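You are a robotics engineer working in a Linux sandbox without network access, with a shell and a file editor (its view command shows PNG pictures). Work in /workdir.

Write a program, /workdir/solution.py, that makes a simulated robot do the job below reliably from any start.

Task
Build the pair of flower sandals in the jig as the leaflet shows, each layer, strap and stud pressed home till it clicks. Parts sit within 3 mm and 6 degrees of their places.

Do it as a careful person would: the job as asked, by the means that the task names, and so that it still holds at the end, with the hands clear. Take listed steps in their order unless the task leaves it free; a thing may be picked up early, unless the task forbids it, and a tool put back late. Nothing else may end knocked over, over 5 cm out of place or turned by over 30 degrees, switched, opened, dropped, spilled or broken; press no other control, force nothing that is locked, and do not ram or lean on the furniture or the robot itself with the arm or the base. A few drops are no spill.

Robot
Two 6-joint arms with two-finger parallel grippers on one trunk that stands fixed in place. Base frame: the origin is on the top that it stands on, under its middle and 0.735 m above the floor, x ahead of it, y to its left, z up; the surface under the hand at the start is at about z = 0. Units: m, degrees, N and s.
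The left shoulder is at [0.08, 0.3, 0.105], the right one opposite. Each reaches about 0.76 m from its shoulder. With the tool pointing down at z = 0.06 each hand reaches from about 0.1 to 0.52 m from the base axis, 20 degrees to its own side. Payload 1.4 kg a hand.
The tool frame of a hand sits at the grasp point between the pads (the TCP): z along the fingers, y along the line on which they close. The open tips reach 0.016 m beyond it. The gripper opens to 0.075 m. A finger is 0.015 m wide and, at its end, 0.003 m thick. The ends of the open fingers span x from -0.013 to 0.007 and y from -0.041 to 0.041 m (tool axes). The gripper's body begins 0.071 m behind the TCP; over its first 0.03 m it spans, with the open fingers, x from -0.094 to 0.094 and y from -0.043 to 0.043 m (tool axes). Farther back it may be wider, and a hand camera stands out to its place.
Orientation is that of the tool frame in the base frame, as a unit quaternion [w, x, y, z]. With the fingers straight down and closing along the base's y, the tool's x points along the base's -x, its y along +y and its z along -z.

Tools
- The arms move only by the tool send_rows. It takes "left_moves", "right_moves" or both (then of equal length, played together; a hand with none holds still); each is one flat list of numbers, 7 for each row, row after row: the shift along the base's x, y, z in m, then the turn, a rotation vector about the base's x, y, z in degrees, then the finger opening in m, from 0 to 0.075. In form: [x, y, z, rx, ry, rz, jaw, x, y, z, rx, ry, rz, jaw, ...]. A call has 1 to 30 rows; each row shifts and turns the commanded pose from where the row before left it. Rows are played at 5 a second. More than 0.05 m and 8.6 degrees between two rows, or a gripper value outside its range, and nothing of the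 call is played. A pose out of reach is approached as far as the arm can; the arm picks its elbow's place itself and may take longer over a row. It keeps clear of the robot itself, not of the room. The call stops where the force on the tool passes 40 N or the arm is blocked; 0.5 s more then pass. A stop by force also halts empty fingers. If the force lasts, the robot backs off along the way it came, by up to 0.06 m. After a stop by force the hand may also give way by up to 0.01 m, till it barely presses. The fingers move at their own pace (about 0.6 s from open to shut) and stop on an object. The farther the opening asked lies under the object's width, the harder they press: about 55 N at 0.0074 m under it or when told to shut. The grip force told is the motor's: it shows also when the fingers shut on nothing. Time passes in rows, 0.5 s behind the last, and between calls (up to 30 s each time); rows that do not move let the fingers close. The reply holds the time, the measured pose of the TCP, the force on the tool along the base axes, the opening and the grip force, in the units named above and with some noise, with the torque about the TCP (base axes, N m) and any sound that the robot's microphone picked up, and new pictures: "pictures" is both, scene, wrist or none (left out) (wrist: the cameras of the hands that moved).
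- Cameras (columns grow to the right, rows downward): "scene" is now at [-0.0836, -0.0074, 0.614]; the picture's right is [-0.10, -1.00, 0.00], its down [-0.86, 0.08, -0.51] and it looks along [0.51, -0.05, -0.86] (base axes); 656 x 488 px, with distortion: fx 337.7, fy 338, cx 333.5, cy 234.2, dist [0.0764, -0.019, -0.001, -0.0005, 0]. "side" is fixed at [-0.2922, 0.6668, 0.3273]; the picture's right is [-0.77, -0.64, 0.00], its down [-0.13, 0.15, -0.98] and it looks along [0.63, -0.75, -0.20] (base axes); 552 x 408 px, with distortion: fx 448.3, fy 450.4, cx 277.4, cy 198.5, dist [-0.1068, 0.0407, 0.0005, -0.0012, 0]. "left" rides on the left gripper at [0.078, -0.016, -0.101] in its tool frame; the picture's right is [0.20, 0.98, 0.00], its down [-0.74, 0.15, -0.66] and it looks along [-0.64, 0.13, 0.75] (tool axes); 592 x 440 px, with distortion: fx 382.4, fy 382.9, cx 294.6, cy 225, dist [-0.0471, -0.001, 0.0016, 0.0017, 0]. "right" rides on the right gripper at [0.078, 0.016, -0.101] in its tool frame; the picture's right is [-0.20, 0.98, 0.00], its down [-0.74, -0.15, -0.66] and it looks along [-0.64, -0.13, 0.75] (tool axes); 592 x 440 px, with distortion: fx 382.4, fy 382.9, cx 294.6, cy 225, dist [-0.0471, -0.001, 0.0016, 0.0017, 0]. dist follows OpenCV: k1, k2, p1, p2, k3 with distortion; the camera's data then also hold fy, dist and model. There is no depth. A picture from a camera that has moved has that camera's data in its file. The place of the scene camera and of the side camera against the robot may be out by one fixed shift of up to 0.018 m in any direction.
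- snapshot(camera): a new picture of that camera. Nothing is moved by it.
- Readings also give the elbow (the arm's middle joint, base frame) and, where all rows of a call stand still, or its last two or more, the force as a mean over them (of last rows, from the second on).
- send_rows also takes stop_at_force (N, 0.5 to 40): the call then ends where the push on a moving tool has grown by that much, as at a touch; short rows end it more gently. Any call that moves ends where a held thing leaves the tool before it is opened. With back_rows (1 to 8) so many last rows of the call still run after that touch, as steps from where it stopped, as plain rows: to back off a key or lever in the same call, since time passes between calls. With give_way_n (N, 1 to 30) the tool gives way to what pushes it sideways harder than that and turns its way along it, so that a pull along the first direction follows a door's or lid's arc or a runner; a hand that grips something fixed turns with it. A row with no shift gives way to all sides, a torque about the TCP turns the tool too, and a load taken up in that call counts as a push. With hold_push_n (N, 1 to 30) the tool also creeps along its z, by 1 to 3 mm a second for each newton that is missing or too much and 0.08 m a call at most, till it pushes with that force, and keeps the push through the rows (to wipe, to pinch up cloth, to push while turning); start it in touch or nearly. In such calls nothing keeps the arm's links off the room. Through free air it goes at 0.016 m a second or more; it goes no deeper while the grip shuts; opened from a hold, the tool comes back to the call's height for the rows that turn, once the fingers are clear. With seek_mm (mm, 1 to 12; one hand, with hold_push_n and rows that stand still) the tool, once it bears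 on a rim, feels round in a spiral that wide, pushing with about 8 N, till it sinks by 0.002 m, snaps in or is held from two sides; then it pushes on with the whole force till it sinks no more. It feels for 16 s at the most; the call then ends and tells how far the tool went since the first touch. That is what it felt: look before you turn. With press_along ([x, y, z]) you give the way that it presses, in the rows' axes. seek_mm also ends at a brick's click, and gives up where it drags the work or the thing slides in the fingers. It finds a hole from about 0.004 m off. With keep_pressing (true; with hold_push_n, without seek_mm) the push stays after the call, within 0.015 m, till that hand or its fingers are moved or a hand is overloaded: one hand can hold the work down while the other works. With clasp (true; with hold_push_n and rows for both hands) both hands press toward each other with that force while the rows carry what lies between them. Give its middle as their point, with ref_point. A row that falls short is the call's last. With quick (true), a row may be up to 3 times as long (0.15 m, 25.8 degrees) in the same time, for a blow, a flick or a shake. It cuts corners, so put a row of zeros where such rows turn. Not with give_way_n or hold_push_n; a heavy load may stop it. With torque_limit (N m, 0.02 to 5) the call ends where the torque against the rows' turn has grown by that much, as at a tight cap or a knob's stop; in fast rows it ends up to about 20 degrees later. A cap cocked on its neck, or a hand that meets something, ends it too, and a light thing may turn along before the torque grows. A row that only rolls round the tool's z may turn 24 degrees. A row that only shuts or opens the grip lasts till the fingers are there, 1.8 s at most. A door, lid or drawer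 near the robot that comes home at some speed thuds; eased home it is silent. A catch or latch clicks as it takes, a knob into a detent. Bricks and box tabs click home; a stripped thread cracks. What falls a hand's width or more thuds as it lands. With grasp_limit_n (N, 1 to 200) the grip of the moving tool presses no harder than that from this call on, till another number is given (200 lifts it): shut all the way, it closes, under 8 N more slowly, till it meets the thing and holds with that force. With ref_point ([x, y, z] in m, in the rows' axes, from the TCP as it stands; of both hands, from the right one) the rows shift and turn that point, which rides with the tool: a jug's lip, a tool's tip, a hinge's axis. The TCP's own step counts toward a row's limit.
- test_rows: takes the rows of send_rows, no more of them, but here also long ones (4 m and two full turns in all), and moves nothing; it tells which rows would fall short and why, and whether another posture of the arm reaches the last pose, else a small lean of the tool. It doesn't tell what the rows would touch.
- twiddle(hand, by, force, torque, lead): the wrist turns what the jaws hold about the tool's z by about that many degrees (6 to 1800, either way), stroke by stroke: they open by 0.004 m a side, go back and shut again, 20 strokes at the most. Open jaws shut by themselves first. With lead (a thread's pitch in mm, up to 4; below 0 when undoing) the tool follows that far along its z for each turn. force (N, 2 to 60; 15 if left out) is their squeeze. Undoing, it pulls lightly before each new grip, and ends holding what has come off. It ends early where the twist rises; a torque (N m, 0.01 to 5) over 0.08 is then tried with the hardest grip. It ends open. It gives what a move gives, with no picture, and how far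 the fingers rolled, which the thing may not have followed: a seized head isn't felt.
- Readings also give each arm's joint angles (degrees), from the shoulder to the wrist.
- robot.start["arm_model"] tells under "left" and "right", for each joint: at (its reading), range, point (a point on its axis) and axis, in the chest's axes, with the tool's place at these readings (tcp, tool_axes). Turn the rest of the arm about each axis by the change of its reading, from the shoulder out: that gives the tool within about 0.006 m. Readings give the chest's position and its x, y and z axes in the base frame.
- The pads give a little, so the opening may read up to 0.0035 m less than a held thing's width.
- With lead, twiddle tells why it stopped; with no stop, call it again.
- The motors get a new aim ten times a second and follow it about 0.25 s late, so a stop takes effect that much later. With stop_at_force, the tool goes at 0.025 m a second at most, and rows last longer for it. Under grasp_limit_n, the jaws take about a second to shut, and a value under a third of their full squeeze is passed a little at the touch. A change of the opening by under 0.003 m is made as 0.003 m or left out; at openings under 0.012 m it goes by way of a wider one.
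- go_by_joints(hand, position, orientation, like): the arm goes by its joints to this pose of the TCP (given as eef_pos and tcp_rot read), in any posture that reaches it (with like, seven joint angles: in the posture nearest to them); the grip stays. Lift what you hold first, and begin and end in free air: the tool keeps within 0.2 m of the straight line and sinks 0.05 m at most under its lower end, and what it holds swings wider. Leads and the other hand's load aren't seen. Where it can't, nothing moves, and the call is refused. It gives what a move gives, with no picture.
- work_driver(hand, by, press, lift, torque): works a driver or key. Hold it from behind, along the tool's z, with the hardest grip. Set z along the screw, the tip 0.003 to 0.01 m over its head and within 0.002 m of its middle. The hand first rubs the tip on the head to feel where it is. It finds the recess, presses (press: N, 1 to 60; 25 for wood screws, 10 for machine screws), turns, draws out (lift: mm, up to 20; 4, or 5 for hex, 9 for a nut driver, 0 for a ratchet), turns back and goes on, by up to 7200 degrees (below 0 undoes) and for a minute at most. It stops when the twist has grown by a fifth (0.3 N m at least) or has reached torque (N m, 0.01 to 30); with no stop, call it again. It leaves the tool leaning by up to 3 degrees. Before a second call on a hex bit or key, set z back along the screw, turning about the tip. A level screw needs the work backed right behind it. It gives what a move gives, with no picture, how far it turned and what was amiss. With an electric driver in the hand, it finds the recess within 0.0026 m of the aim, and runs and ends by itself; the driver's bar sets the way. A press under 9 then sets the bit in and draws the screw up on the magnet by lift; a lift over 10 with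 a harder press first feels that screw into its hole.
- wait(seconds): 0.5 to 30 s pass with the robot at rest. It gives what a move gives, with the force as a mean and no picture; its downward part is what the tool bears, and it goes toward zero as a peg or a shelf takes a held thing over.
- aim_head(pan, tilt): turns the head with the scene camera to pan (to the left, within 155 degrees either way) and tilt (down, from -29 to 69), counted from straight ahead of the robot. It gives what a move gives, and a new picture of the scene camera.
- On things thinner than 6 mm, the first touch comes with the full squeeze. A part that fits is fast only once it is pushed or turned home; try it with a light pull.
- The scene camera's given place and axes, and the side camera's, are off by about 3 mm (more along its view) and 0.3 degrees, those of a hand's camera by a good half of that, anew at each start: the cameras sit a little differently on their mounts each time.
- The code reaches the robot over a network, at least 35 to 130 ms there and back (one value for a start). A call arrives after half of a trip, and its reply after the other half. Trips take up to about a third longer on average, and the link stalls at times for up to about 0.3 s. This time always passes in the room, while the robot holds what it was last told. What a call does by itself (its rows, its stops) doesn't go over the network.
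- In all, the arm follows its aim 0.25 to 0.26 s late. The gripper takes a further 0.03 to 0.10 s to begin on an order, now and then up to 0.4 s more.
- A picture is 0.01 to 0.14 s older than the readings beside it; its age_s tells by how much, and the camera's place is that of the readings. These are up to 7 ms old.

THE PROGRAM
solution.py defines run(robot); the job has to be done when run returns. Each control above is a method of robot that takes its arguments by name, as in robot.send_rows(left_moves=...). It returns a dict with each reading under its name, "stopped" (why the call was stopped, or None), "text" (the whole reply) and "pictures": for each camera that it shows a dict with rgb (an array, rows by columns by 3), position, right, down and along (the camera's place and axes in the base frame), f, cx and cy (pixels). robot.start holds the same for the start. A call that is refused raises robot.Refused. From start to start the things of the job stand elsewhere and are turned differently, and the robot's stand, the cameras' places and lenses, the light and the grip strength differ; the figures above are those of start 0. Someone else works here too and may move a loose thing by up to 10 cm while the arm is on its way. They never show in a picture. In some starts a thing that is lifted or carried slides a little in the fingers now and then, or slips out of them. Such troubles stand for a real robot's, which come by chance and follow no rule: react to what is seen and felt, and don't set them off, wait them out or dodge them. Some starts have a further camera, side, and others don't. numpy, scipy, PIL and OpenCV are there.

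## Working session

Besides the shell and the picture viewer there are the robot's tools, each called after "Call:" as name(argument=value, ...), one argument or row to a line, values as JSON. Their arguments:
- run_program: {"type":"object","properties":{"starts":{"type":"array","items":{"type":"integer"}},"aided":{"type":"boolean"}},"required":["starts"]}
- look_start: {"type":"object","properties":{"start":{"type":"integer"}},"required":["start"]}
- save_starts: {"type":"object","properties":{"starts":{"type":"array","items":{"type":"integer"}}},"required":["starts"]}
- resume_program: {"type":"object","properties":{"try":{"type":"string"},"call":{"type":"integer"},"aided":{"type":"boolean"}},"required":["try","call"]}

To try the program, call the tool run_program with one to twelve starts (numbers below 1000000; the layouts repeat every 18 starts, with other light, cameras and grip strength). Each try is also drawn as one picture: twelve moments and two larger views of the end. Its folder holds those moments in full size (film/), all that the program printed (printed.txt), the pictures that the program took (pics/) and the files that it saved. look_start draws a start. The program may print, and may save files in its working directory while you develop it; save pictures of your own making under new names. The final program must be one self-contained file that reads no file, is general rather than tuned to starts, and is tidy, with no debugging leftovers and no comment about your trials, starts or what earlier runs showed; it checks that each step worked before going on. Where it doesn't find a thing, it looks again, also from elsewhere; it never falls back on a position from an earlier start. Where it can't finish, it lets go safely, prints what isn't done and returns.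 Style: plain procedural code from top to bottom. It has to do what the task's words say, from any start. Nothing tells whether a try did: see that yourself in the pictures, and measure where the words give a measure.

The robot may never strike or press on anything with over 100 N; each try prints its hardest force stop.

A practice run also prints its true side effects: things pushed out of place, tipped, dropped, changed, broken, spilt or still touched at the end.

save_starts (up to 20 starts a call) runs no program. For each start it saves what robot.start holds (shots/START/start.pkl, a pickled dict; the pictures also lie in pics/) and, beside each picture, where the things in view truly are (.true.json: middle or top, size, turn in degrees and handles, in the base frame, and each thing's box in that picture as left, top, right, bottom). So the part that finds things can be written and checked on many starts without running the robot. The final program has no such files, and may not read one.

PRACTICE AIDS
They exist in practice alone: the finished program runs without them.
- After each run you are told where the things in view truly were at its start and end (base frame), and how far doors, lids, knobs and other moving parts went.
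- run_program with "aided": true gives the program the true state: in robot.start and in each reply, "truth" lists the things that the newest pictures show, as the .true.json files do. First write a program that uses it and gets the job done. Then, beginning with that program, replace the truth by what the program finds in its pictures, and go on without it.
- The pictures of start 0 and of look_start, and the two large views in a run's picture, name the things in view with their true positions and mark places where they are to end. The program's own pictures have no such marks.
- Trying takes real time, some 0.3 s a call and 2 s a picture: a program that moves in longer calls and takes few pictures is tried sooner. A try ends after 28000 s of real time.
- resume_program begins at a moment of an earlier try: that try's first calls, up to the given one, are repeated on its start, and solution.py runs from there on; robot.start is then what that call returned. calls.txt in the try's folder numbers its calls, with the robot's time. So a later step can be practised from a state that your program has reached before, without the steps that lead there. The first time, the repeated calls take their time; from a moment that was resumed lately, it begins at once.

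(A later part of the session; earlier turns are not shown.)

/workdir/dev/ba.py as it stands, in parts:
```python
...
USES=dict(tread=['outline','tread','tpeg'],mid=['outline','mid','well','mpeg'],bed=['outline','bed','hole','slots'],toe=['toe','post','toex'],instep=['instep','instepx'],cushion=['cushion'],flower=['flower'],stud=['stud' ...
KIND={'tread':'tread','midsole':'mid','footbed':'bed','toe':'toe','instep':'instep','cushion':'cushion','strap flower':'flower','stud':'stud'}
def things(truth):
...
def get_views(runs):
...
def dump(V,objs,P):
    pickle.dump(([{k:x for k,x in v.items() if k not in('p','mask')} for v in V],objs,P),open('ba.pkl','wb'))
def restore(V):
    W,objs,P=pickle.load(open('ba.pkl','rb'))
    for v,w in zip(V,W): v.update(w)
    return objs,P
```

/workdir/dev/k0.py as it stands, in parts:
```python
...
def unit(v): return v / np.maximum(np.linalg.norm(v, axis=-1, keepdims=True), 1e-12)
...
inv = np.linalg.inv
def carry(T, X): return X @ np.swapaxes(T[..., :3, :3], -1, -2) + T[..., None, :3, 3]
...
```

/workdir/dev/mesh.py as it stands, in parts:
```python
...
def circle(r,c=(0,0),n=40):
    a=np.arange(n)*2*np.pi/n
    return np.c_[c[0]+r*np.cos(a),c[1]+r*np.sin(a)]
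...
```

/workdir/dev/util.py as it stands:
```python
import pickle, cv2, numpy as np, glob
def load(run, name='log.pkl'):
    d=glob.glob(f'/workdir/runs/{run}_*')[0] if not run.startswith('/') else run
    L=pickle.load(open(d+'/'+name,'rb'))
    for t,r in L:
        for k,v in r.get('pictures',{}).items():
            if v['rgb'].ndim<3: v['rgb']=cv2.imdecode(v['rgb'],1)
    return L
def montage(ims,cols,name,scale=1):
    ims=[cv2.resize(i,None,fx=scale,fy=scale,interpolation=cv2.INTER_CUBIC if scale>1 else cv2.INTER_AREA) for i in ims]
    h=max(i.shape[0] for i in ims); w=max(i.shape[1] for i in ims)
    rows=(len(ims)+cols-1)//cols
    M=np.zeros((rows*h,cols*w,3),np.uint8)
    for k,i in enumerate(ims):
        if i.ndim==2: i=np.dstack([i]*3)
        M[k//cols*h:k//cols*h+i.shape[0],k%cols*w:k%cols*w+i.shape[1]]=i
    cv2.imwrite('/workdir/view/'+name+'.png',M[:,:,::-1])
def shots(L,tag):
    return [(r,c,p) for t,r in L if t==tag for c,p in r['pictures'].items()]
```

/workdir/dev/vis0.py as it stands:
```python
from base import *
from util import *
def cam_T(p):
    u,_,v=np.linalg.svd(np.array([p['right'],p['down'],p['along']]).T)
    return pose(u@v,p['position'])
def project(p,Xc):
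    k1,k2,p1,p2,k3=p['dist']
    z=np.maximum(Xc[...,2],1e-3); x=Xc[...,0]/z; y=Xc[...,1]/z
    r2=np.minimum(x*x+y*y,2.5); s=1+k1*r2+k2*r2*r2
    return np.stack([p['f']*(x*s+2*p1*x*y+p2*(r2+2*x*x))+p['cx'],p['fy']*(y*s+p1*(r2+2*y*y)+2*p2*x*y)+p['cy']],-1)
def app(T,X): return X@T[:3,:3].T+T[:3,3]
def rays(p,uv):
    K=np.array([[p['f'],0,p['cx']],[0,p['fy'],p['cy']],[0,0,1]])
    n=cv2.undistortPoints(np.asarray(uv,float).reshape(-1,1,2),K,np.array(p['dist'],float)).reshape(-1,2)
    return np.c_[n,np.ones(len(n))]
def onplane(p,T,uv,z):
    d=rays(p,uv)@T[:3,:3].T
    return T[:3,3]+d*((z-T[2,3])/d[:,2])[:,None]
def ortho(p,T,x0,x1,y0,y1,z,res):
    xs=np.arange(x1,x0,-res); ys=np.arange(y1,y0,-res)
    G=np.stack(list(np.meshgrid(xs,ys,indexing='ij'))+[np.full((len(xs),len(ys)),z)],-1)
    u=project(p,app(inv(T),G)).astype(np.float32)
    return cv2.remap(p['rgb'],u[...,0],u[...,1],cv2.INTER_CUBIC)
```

View /workdir/view/a.png

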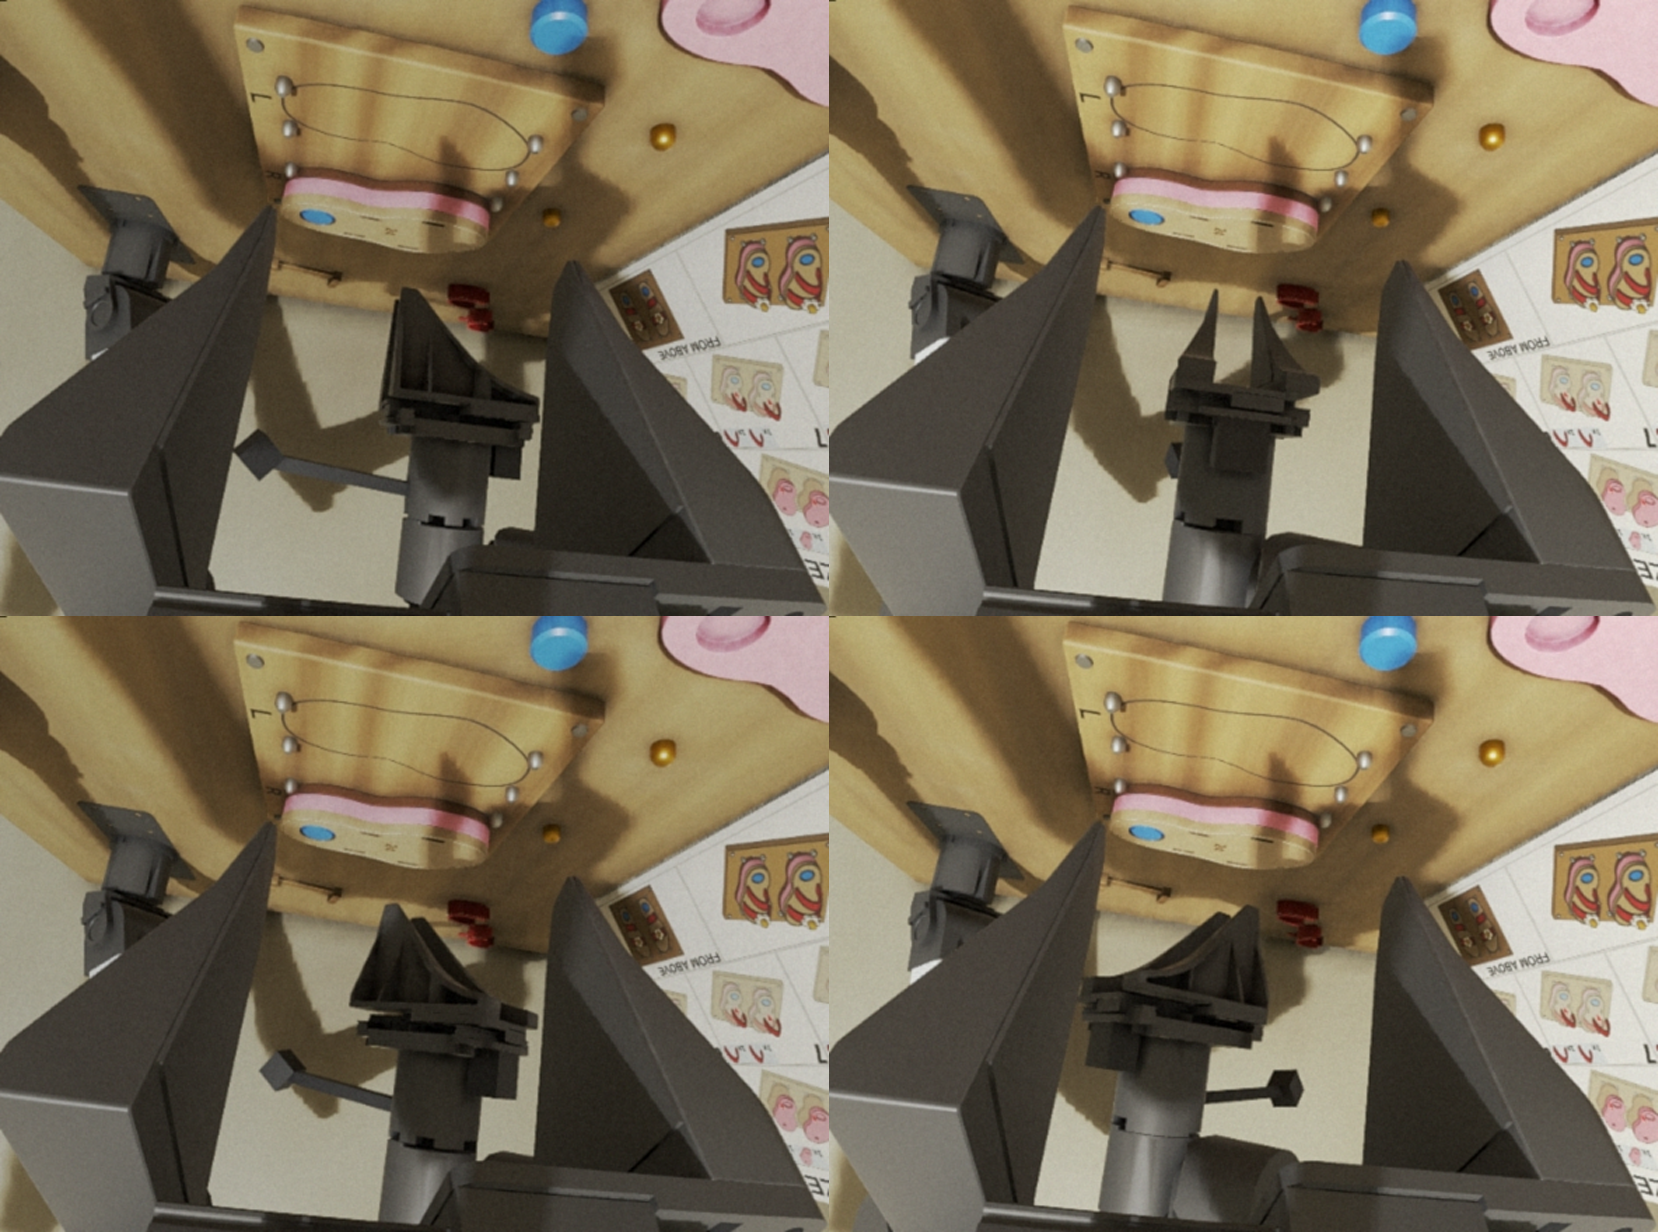

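View /workdir/view/b.png

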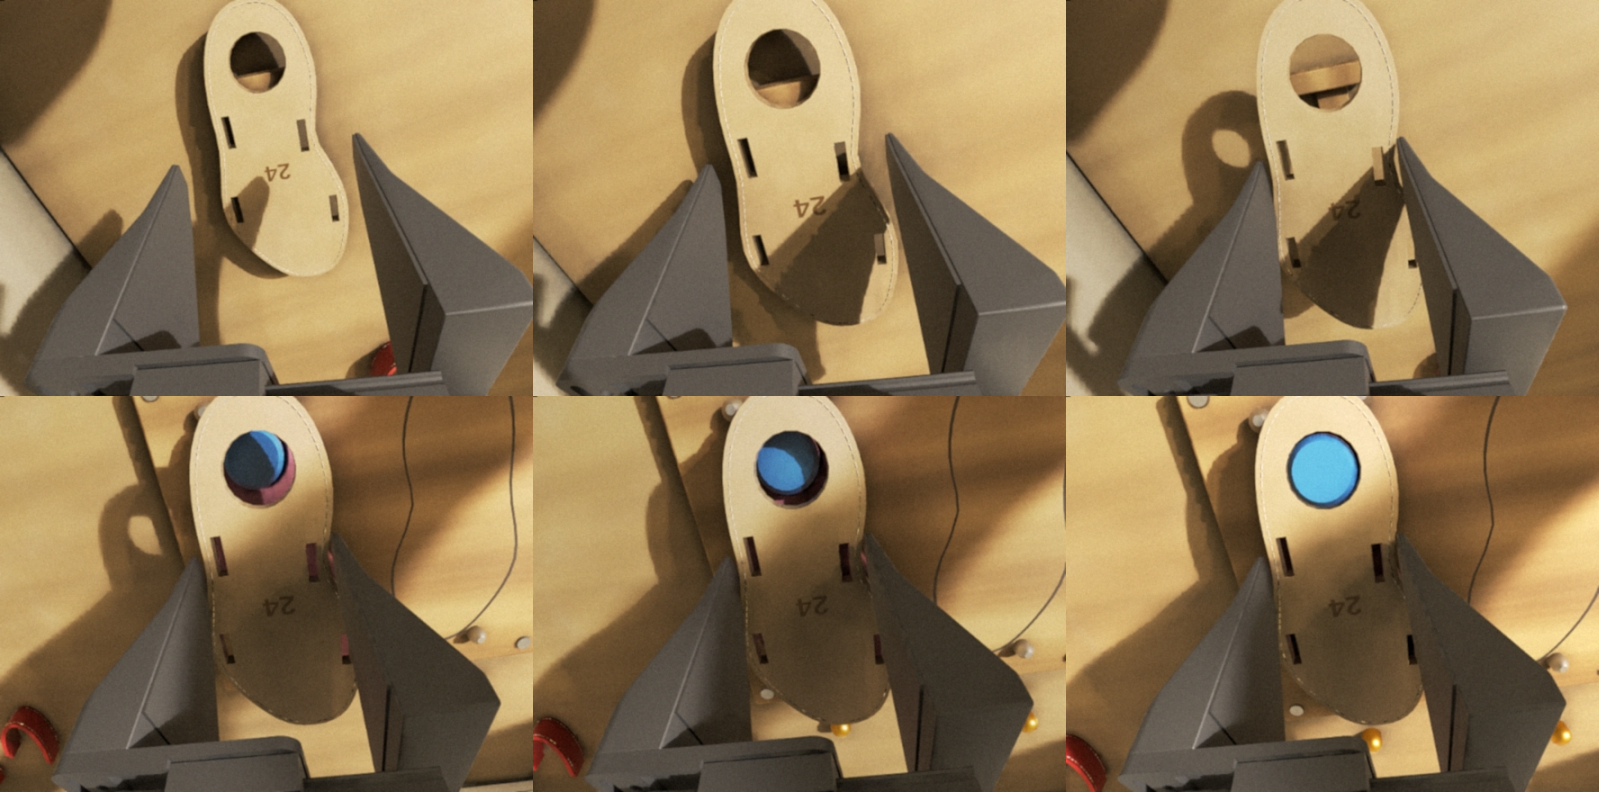

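```bash
cd /workdir/dev; cat > t.py <<'E'
exec(open('k0.py').read())
from util import *
from vis0 import project,cam_T
def evidence(p,T,xs,ys,z):
    G=np.stack(list(np.meshgrid(xs,ys,indexing='ij'))+[np.full((len(xs),len(ys)),z)],-1)
    u=project(p,carry(inv(T),G.reshape(-1,3))).reshape(G.shape[:2]+(2,)).astype(np.float32)
    im=cv2.remap(p['rgb'],u[...,0],u[...,1],cv2.INTER_CUBIC)
    lg=np.log(cv2.GaussianBlur(im.astype(np.float32),(0,0),.8)+12); lum=lg.mean(2,keepdims=True); f=np.dstack([.5*lum,2*(lg-lum)])
    g=cv2.Sobel(f,-1,0,1)/8+1j*cv2.Sobel(f,-1,1,0)/8
    return im,(g*g).sum(2)/((np.abs(g)**2).sum(2)+.02**2)
res=.002; xs=np.arange(-.1,.8,res); ys=np.arange(-.95,.7,res); ims=[]; out={}
for st in range(18):
    s=pickle.load(open(f'../shots/{st}/start.pkl','rb')); p=s['pictures']['scene']; T=cam_T(p)
    im,e=evidence(p,T,xs,ys,.014); best=[]
    t=np.linspace(-1,1,100); o=np.ones(100)
    X=np.r_[.095*o+.1j*t,-.095*o+.1j*t,.095*t+.1j*o,.095*t-.1j*o]; N=np.r_[o,o,-o,-o]+0j
    for yaw in range(-20,21,2):
        r=np.exp(1j*np.radians(yaw)); K=np.zeros((141,141),complex); Y=X*r/res
        np.add.at(K,(np.round(Y.real).astype(int)+70,np.round(Y.imag).astype(int)+70),N*r*r/len(X))
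        sc=cv2.filter2D(e.real.astype(np.float32),-1,K.real,borderType=0)+cv2.filter2D(e.imag.astype(np.float32),-1,K.imag,borderType=0)
        sc[(xs<.15)|(xs>.5)]=0
        i,j=np.unravel_index(sc.argmax(),sc.shape); best.append((round(float(sc[i,j]),2),yaw,round(float(xs[i]),3),round(float(ys[j]),3)))
    b=max(best); print(st,b,sorted(c[0] for c in best if abs(c[2]-b[2])+abs(c[3]-b[3])>.03)[-1:]); out[st]=b
    im,_=evidence(p,T,b[2]+np.arange(.45,-.3,-.003),b[3]+np.arange(.7,-.65,-.003),0.0); im=np.ascontiguousarray(im)
    for k in range(-6,8): cv2.line(im,(int((.7-k*.1)/.003),0),(int((.7-k*.1)/.003),6),(0,255,0))
    for k in range(-2,5): cv2.line(im,(0,int((.45-k*.1)/.003)),(6,int((.45-k*.1)/.003)),(0,255,0))
    cv2.putText(im,str(st),(10,25),0,.7,(0,255,0),2); ims.append(im)
pickle.dump(out,open('jigs.pkl','wb'))
montage(ims,4,'a')
E
python t.py
```

```text
0 (0.75, 0, 0.306, -0.046) [0.32]
1 (0.73, 0, 0.312, -0.034) [0.37]
2 (0.73, 0, 0.302, -0.334) [0.49]
3 (0.78, 0, 0.266, -0.2) [0.35]
4 (0.79, 0, 0.258, -0.146) [0.34]
5 (0.75, 0, 0.3, -0.028) [0.33]
6 (0.77, 0, 0.3, -0.048) [0.34]
7 (0.73, 0, 0.306, -0.05) [0.31]
8 (0.71, 0, 0.306, -0.034) [0.38]
9 (0.76, 0, 0.298, -0.042) [0.37]
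10 (0.68, 0, 0.314, 0.016) [0.31]
11 (0.46, 0, 0.308, -0.34) [0.45]
12 (0.77, 0, 0.304, -0.126) [0.4]
13 (0.74, 0, 0.304, -0.024) [0.39]
14 (0.77, 0, 0.302, -0.042) [0.32]
15 (0.84, 0, 0.304, -0.144) [0.38]
16 (0.71, 0, 0.296, -0.042) [0.33]
17 (0.68, 0, 0.316, -0.044) [0.39]
```

View /workdir/view/a.png

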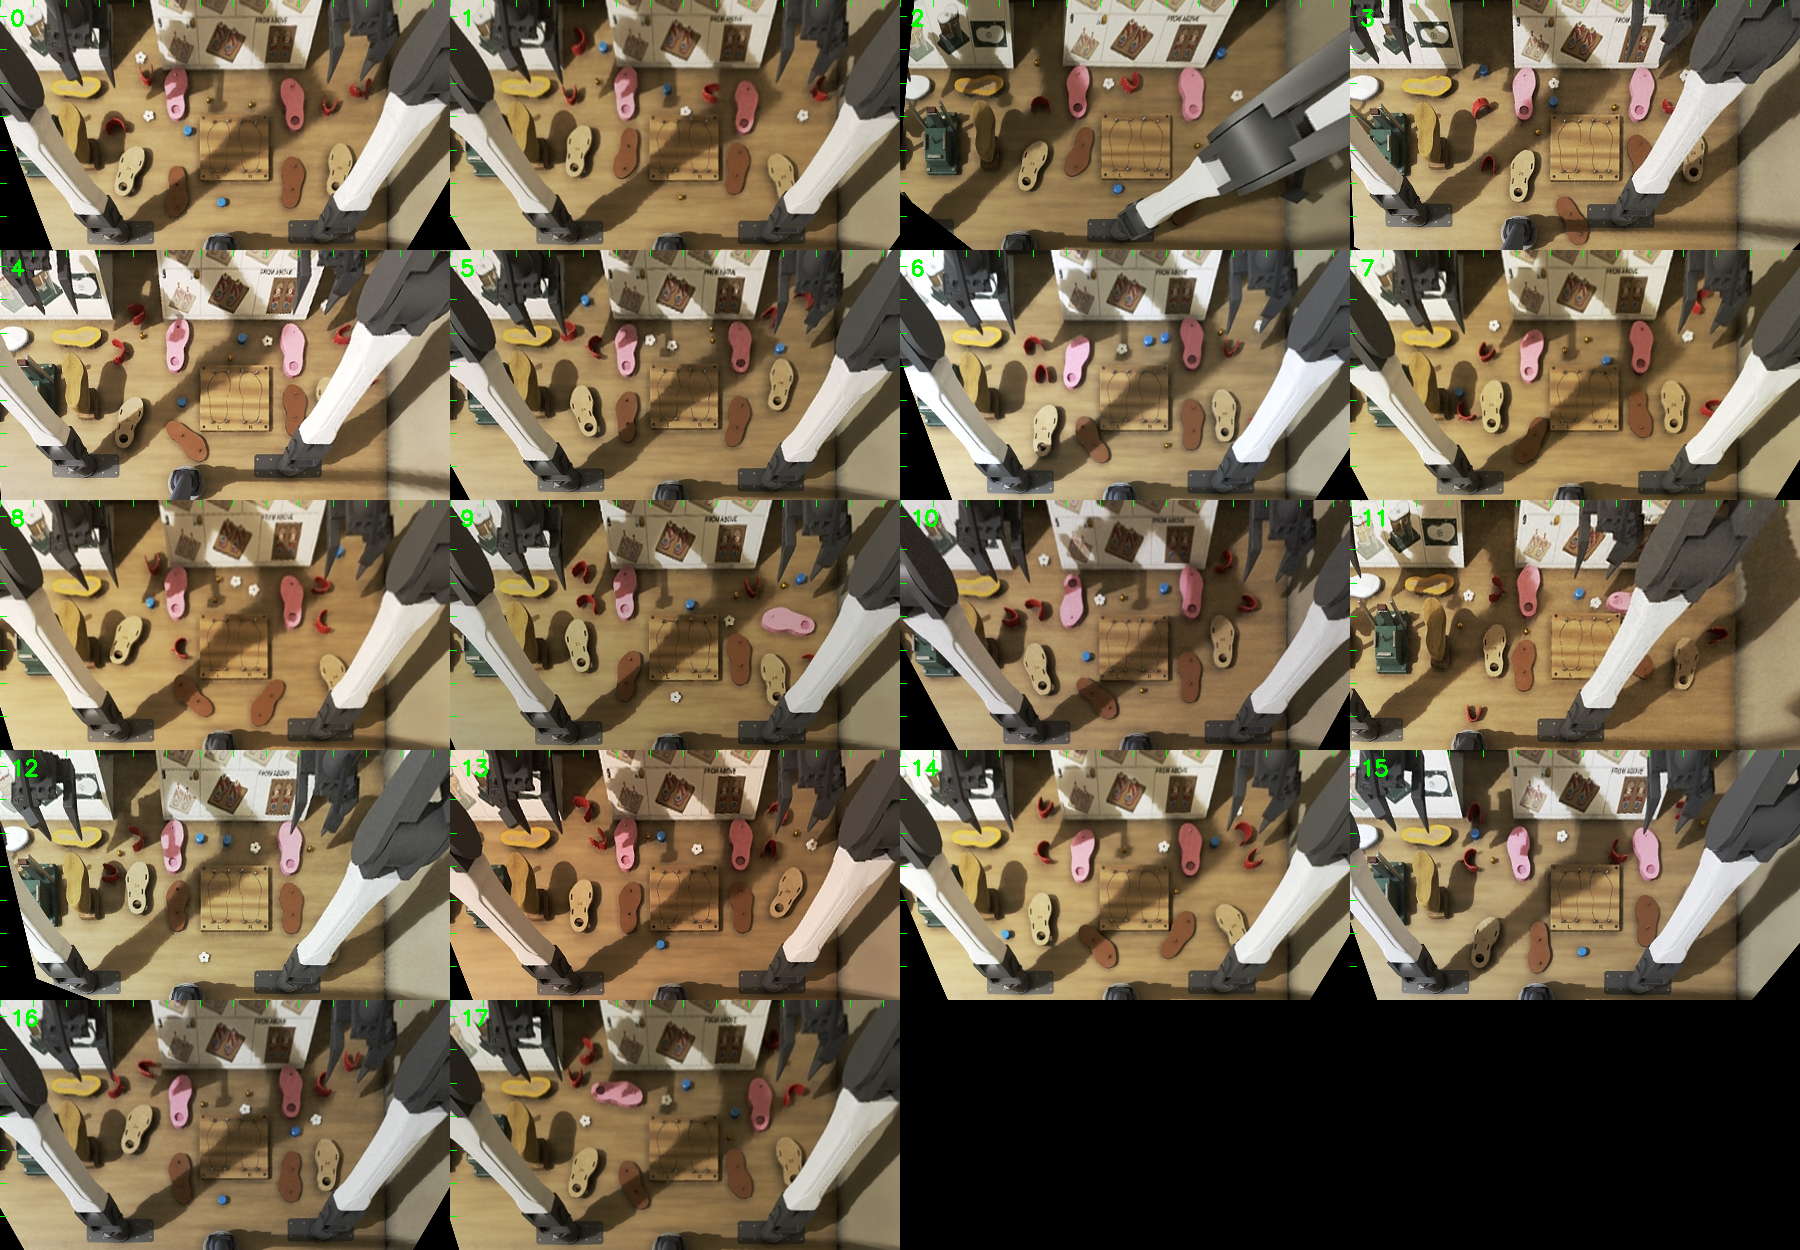

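```bash
cd /workdir/dev; cat > t.py <<'E'
exec(open('k0.py').read())
from util import *
from vis0 import project,cam_T
J=pickle.load(open('jigs.pkl','rb'))
# x0,x1,y0,y1,z0,z1(at x0),z1(at x1)
B=[(.245,.385,-.22,.21,0,.42),(.245,.385,.37,.72,0,.42),(-.06,.13,.41,.5,.13,.13),(.155,.22,.38,.56,.02,.02),(-.08,.12,.53,.68,.15,.15),(-.4,.6,-.47,-.457,.5,.5),(.56,.57,-.46,.8,.4,.4)]
ims=[]
for st,c in ((2,'scene'),(0,'side'),(11,'scene'),(2,'side'),(3,'side'),(11,'side'),(15,'side'),(12,'side')):
    s=pickle.load(open(f'../shots/{st}/start.pkl','rb'))
    if c not in s['pictures']: continue
    p=s['pictures'][c]; T=cam_T(p); im=cv2.resize(p['rgb'],None,fx=1.4,fy=1.4,interpolation=cv2.INTER_CUBIC)
    for x0,x1,y0,y1,za,zb in B:
        C=np.array([[x0,y0,0],[x0,y1,0],[x1,y1,0],[x1,y0,0],[x0,y0,za],[x0,y1,za],[x1,y1,zb],[x1,y0,zb]])+[J[st][2],J[st][3],0]
        for a,b in ((0,1),(1,2),(2,3),(3,0),(4,5),(5,6),(6,7),(7,4),(0,4),(1,5),(2,6),(3,7)):
            X=carry(inv(T),np.linspace(C[a],C[b],30)); X=X[(X[:,2]>.1)&(np.hypot(X[:,0],X[:,1])<1.4*X[:,2])]
            if len(X): cv2.polylines(im,[(project(p,X)*1.4).astype(np.int32)],False,(0,255,0),1,cv2.LINE_AA)
    ims.append(im)
montage(ims[:4],2,'a')
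E
python t.py
```

```text
(no output)
```

View /workdir/view/a.png

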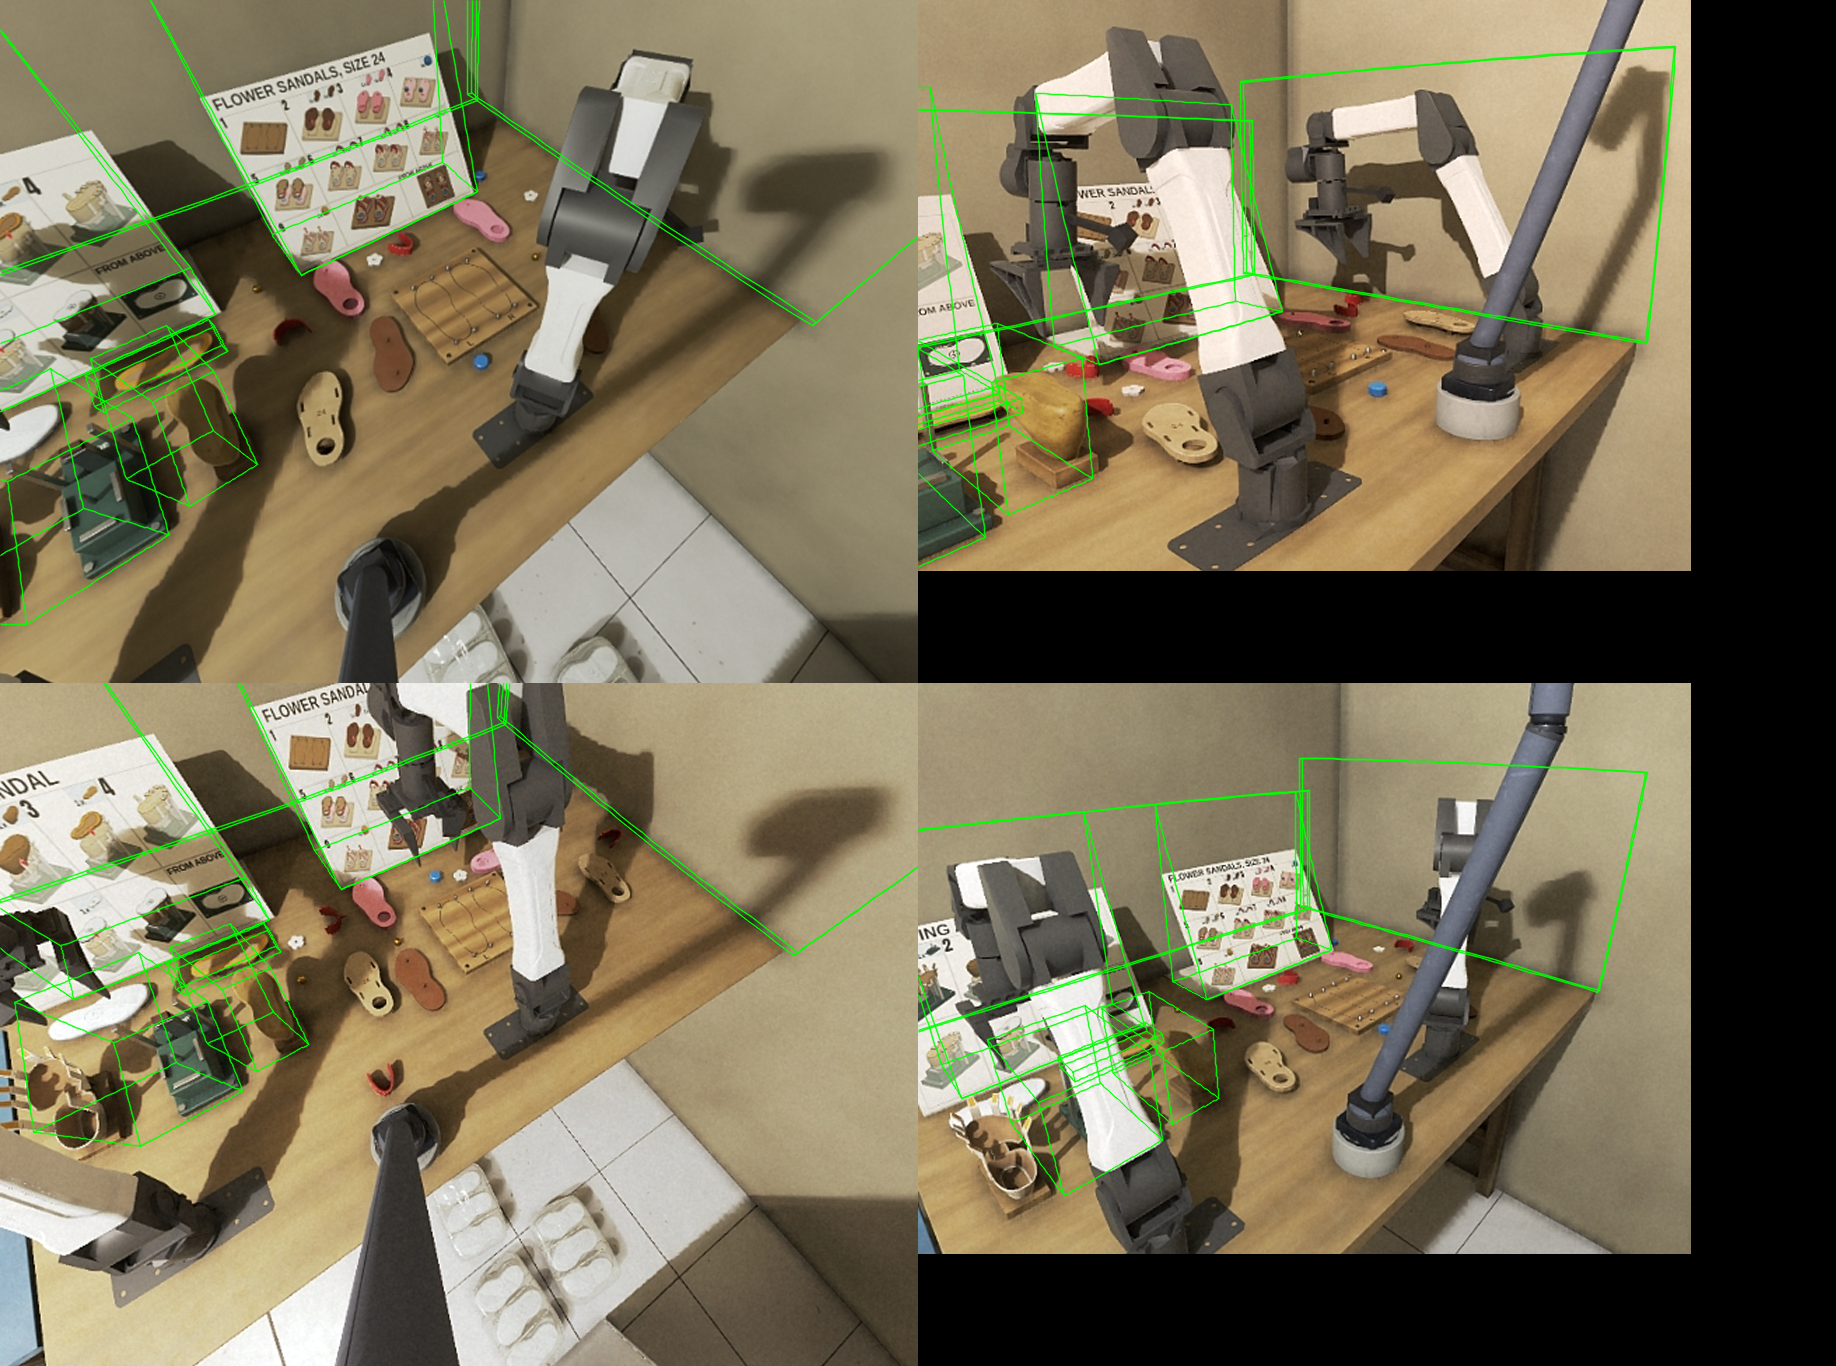

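```bash
cd /workdir/dev; cat > t.py <<'E'
exec(open('k0.py').read())
from util import *
from vis0 import project,cam_T,rays,onplane
np.set_printoptions(precision=3,suppress=True)
J=pickle.load(open('jigs.pkl','rb'))
def ray(st,c,uv):
    p=pickle.load(open(f'../shots/{st}/start.pkl','rb'))['pictures'][c]; T=cam_T(p); return T[:3,3]-[J[st][2],J[st][3],0],unit(rays(p,[np.array(uv)/1.4])[0]@T[:3,:3].T)
def tri(*R):
    A=sum(np.eye(3)-np.outer(d,d) for o,d in R); X=np.linalg.solve(A,sum((np.eye(3)-np.outer(d,d))@o for o,d in R)); return X,[round(float(np.linalg.norm(np.cross(X-o,d))),3) for o,d in R]
print(tri(ray(2,'scene',(202,97)),ray(2,'side',(245,191))))
print(tri(ray(2,'scene',(430,33)),ray(2,'side',(379,167))))
print(tri(ray(2,'scene',(93,130)),ray(2,'side',(185,205))))
print(tri(ray(2,'scene',(302,274)),ray(2,'side',(288,316))))
print(tri(ray(2,'scene',(477,191)),ray(2,'side',(415,268))))
V,objs,P=pickle.load(open('ba.pkl','rb'))
from ba import get_views,restore,ortho
V,truth=get_views(['003','004']); objs,P=restore(V); ims=[]
for z in (0,):
    acc=[]
    for v in V[:107]:
        T=inv(objs[-1]['T'])@v['T']
        im=ortho(v['p'],T,-.3,.4,-.55,.65,z,0.001).astype(np.float16); m=ortho(dict(v['p'],rgb=v['mask']),T,-.3,.4,-.55,.65,z,0.001)
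        G=np.stack(np.meshgrid(np.arange(.4,-.3,-.001),np.arange(.65,-.55,-.001),indexing='ij'),-1)[:m.shape[0],:m.shape[1]]
        d=np.linalg.norm(G-T[:2,3],axis=2); ang=((G-T[:2,3])@T[:2,2]-T[2,3]*T[2,2])/np.hypot(d,T[2,3])
        d[(m<4)|(ang<.7)]=9
        if not acc: acc=[im,d]
        k=d<acc[1]; acc[0][k]=im[k]; acc[1][k]=d[k]
    im=acc[0].astype(np.uint8); im[acc[1]>1]=0
    for k in range(-5,7): cv2.line(im,(650-k*100,0),(650-k*100,700),(0,255,0))
    for k in range(-3,5): cv2.line(im,(0,400-k*100),(1200,400-k*100),(0,255,0))
    ims.append(im)
montage(ims,1,'a',1.3)
E
python t.py
```

```text
(array([0.387, 0.207, 0.269]), [0.003, 0.003])
(array([ 0.367, -0.201,  0.271]), [0.006, 0.006])
(array([0.38 , 0.356, 0.267]), [0.003, 0.003])
(array([ 0.25 ,  0.208, -0.001]), [0.001, 0.001])
(array([ 0.249, -0.225, -0.005]), [0.003, 0.003])
```

View /workdir/view/a.png

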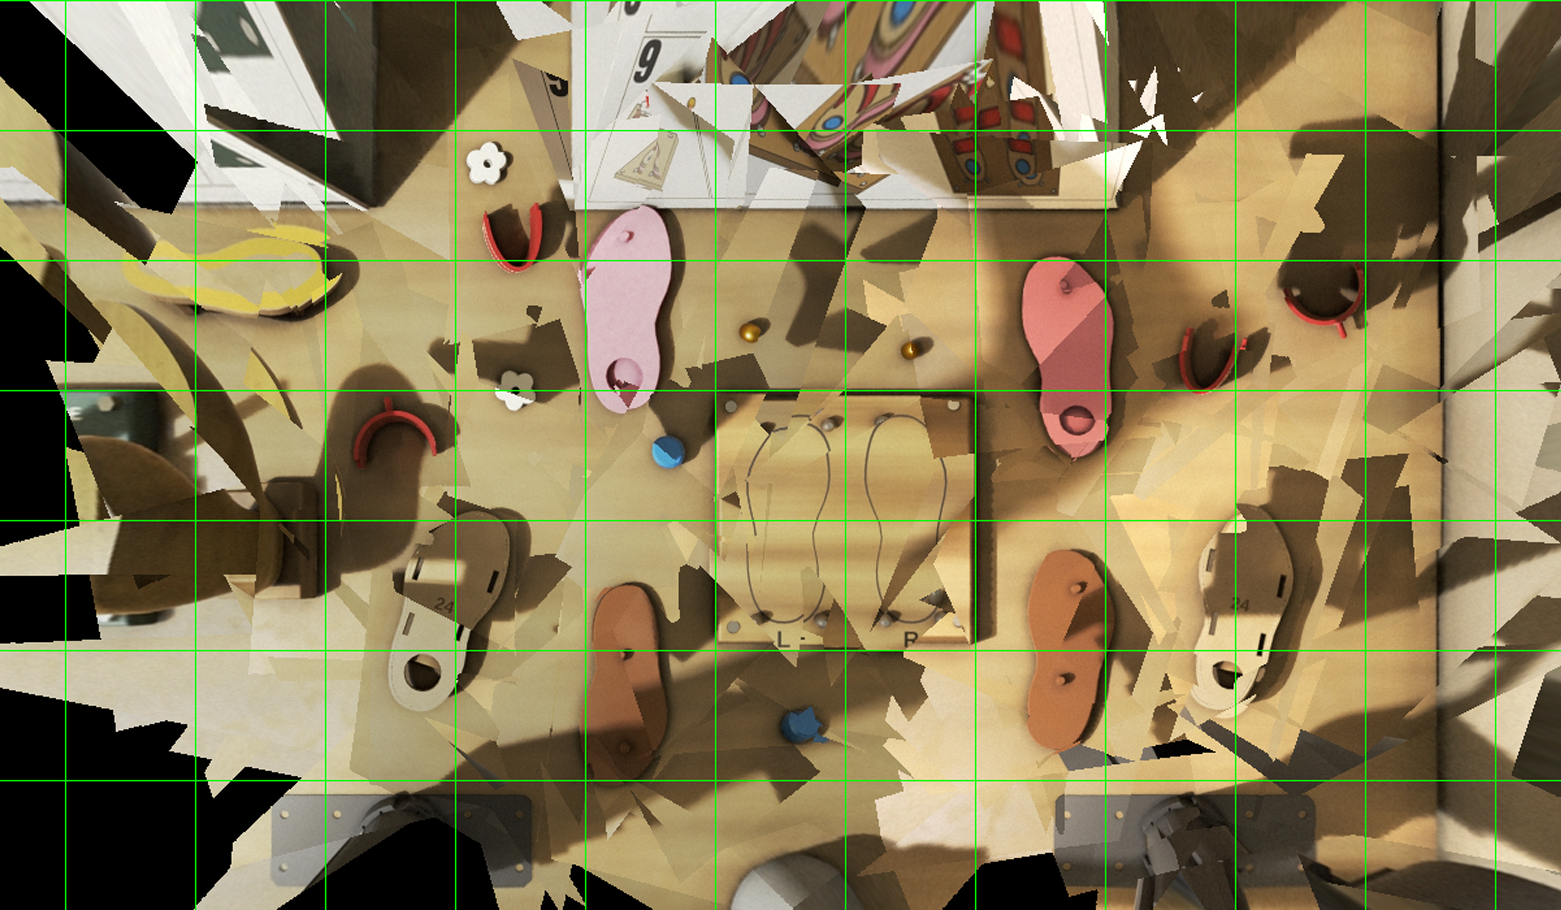

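```bash
cd /workdir/dev; cat > t.py <<'E'
from util import *
import json
K={'tread':(160,90,40),'midsole':(255,100,200),'footbed':(150,150,0),'cushion':(0,0,255),'strap flower':(0,200,200),'stud':(255,170,0),' strap':(255,0,0)}
pl=np.full((900,1100,3),255,np.uint8); tab=[]
def dot(c,col,r): cv2.circle(pl,(int(350+c[0]*350),int(450-c[1]*200)),r,col,-1)
for a in np.arange(-1,2.1,.25): cv2.line(pl,(int(350+a*350),0),(int(350+a*350),900),(220,220,220)); cv2.putText(pl,str(a),(int(350+a*350),15),0,.4,(0,0,0))
for a in np.arange(-2,2.1,.25): cv2.line(pl,(0,int(450-a*200)),(1100,int(450-a*200)),(220,220,220)); cv2.putText(pl,str(a),(0,int(450-a*200)),0,.4,(0,0,0))
rng=np.random.default_rng(0)
for st in range(18):
    s=pickle.load(open(f'../shots/{st}/start.pkl','rb'))
    for c in ('scene','left','right'):
        im=cv2.GaussianBlur(s['pictures'][c]['rgb'].astype(np.float32),(0,0),.7)+10; ch=np.log(im[...,[0,2]]/im[...,1:2])
        m=(ch[...,1]<-.2)&(im[...,1]>50); t=np.median(ch[m],0); tab.append(t); ch=ch-t
        for th in json.load(open(f'../shots/{st}/pics/000_{c}.true.json'))['things']:
            k=[k for k in K if k in th['name']][0]; l,tp,r,b=th['box']
            if min(l,tp)<=0 or r-l<8 or b>365: continue
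            if k==' strap':
                P=ch[tp:b,l:r].reshape(-1,2); P=P[P[:,0]>np.percentile(P[:,0],75)]
            else:
                P=ch[(2*tp+b)//3:(tp+2*b)//3+1,(2*l+r)//3:(l+2*r)//3+1].reshape(-1,2)
            for x in P[rng.integers(len(P),size=3)]: dot(x,K[k],2 if c=='scene' else 4)
        if c!='scene':
            P=ch[:140].reshape(-1,2)
            for x in P[rng.integers(len(P),size=40)]: dot(x,(0,0,0),1)
print(np.percentile(tab,[0,10,50,90,100],axis=0)); montage([pl],1,'a')
E
python t.py
```

```text
Traceback (most recent call last):
  File "/workdir/dev/t.py", line 15, in <module>
    k=[k for k in K if k in th['name']][0]; l,tp,r,b=th['box']
                                                     ~~^^^^^^^
KeyError: 'box'
```

View /workdir/view/a.png

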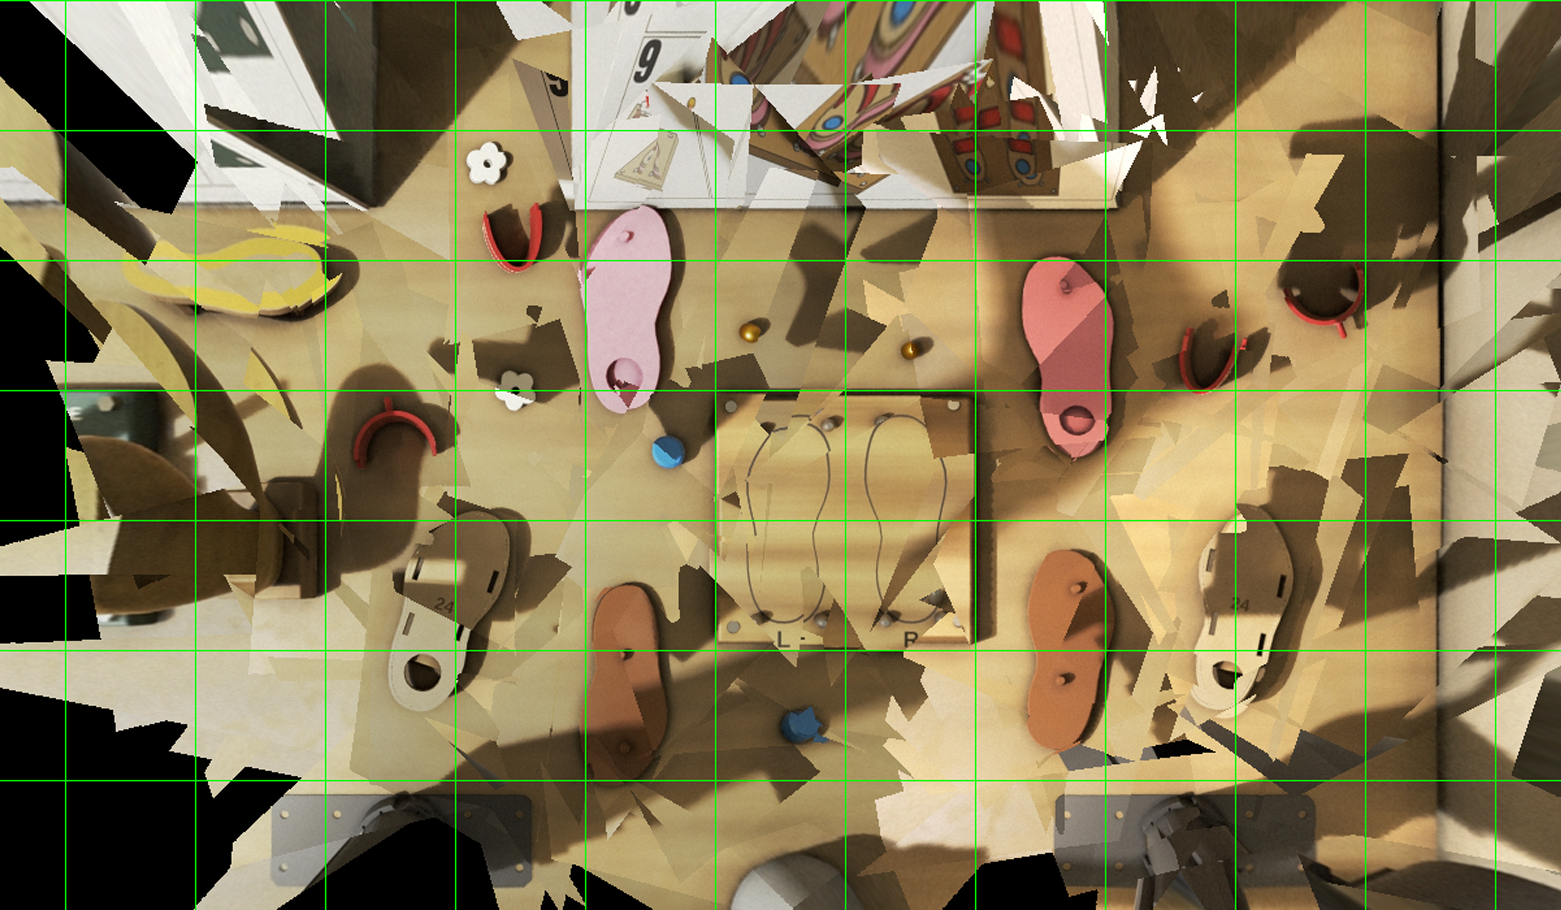

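```bash
cd /workdir/dev; sed -i "s/l,tp,r,b=th\['box'\]/l,tp,r,b=th.get('box',[0]*4)/" t.py; python t.py
```

```text
Traceback (most recent call last):
  File "/workdir/dev/t.py", line 15, in <module>
    k=[k for k in K if k in th['name']][0]; l,tp,r,b=th.get('box',[0]*4)
      ~~~~~~~~~~~~~~~~~~~~~~~~~~~~~~~~~^^^
IndexError: list index out of range
```

View /workdir/view/a.png

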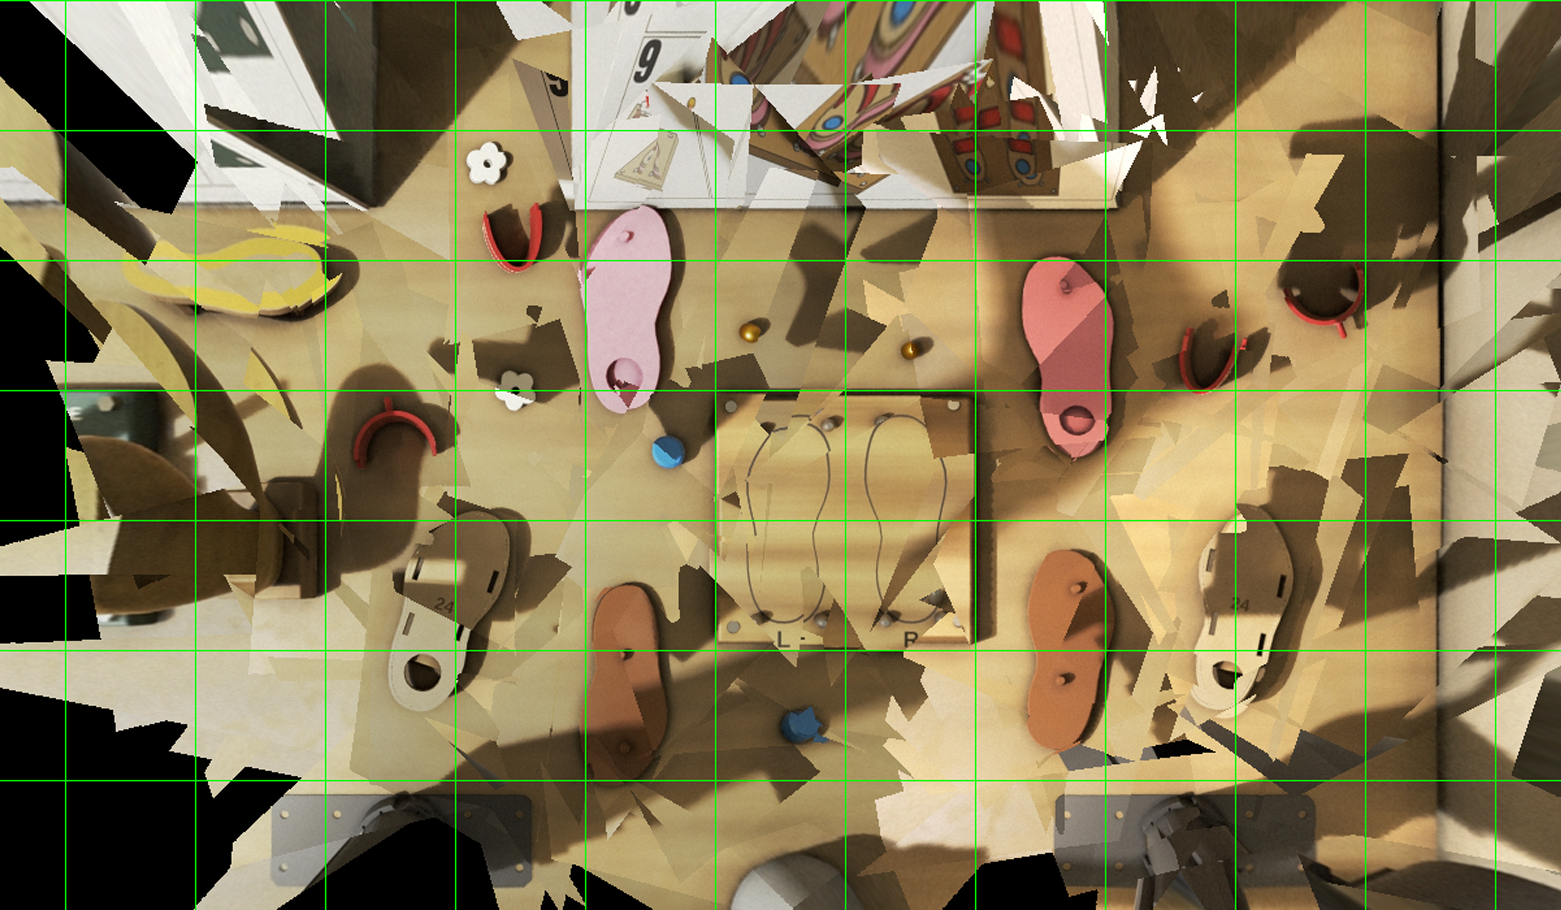

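```bash
cd /workdir/dev; sed -i "s/            k=\[k for k in K if k in th\['name'\]\]\[0\];/            if not any(k in th['name'] for k in K): print(st,th); continue\n&/" t.py; python t.py | cut -c1-250 | tail -20
```

```text
3 {'name': 'cemented insole', 'centre': [0.43, 0.269, 0.014], 'size': [0.143, 0.059, 0.004], 'yaw': -90.0, 'tilt': 0, 'foot_top_z': [0.012, 0.016], 'box': [85, 175, 156, 209]}
3 {'name': 'cemented insole', 'centre': [0.43, 0.269, 0.014], 'size': [0.143, 0.059, 0.004], 'yaw': -90.0, 'tilt': 0, 'foot_top_z': [0.012, 0.016], 'box': [127, 55, 363, 159]}
3 {'name': 'cemented insole', 'centre': [0.43, 0.269, 0.014], 'size': [0.143, 0.059, 0.004], 'yaw': -90.0, 'tilt': 0, 'foot_top_z': [0.012, 0.016]}
[[ 0.09759695 -0.44819981]
 [ 0.10749811 -0.40318478]
 [ 0.14414535 -0.34884189]
 [ 0.19070362 -0.28917186]
 [ 0.22537675 -0.25681558]]
```

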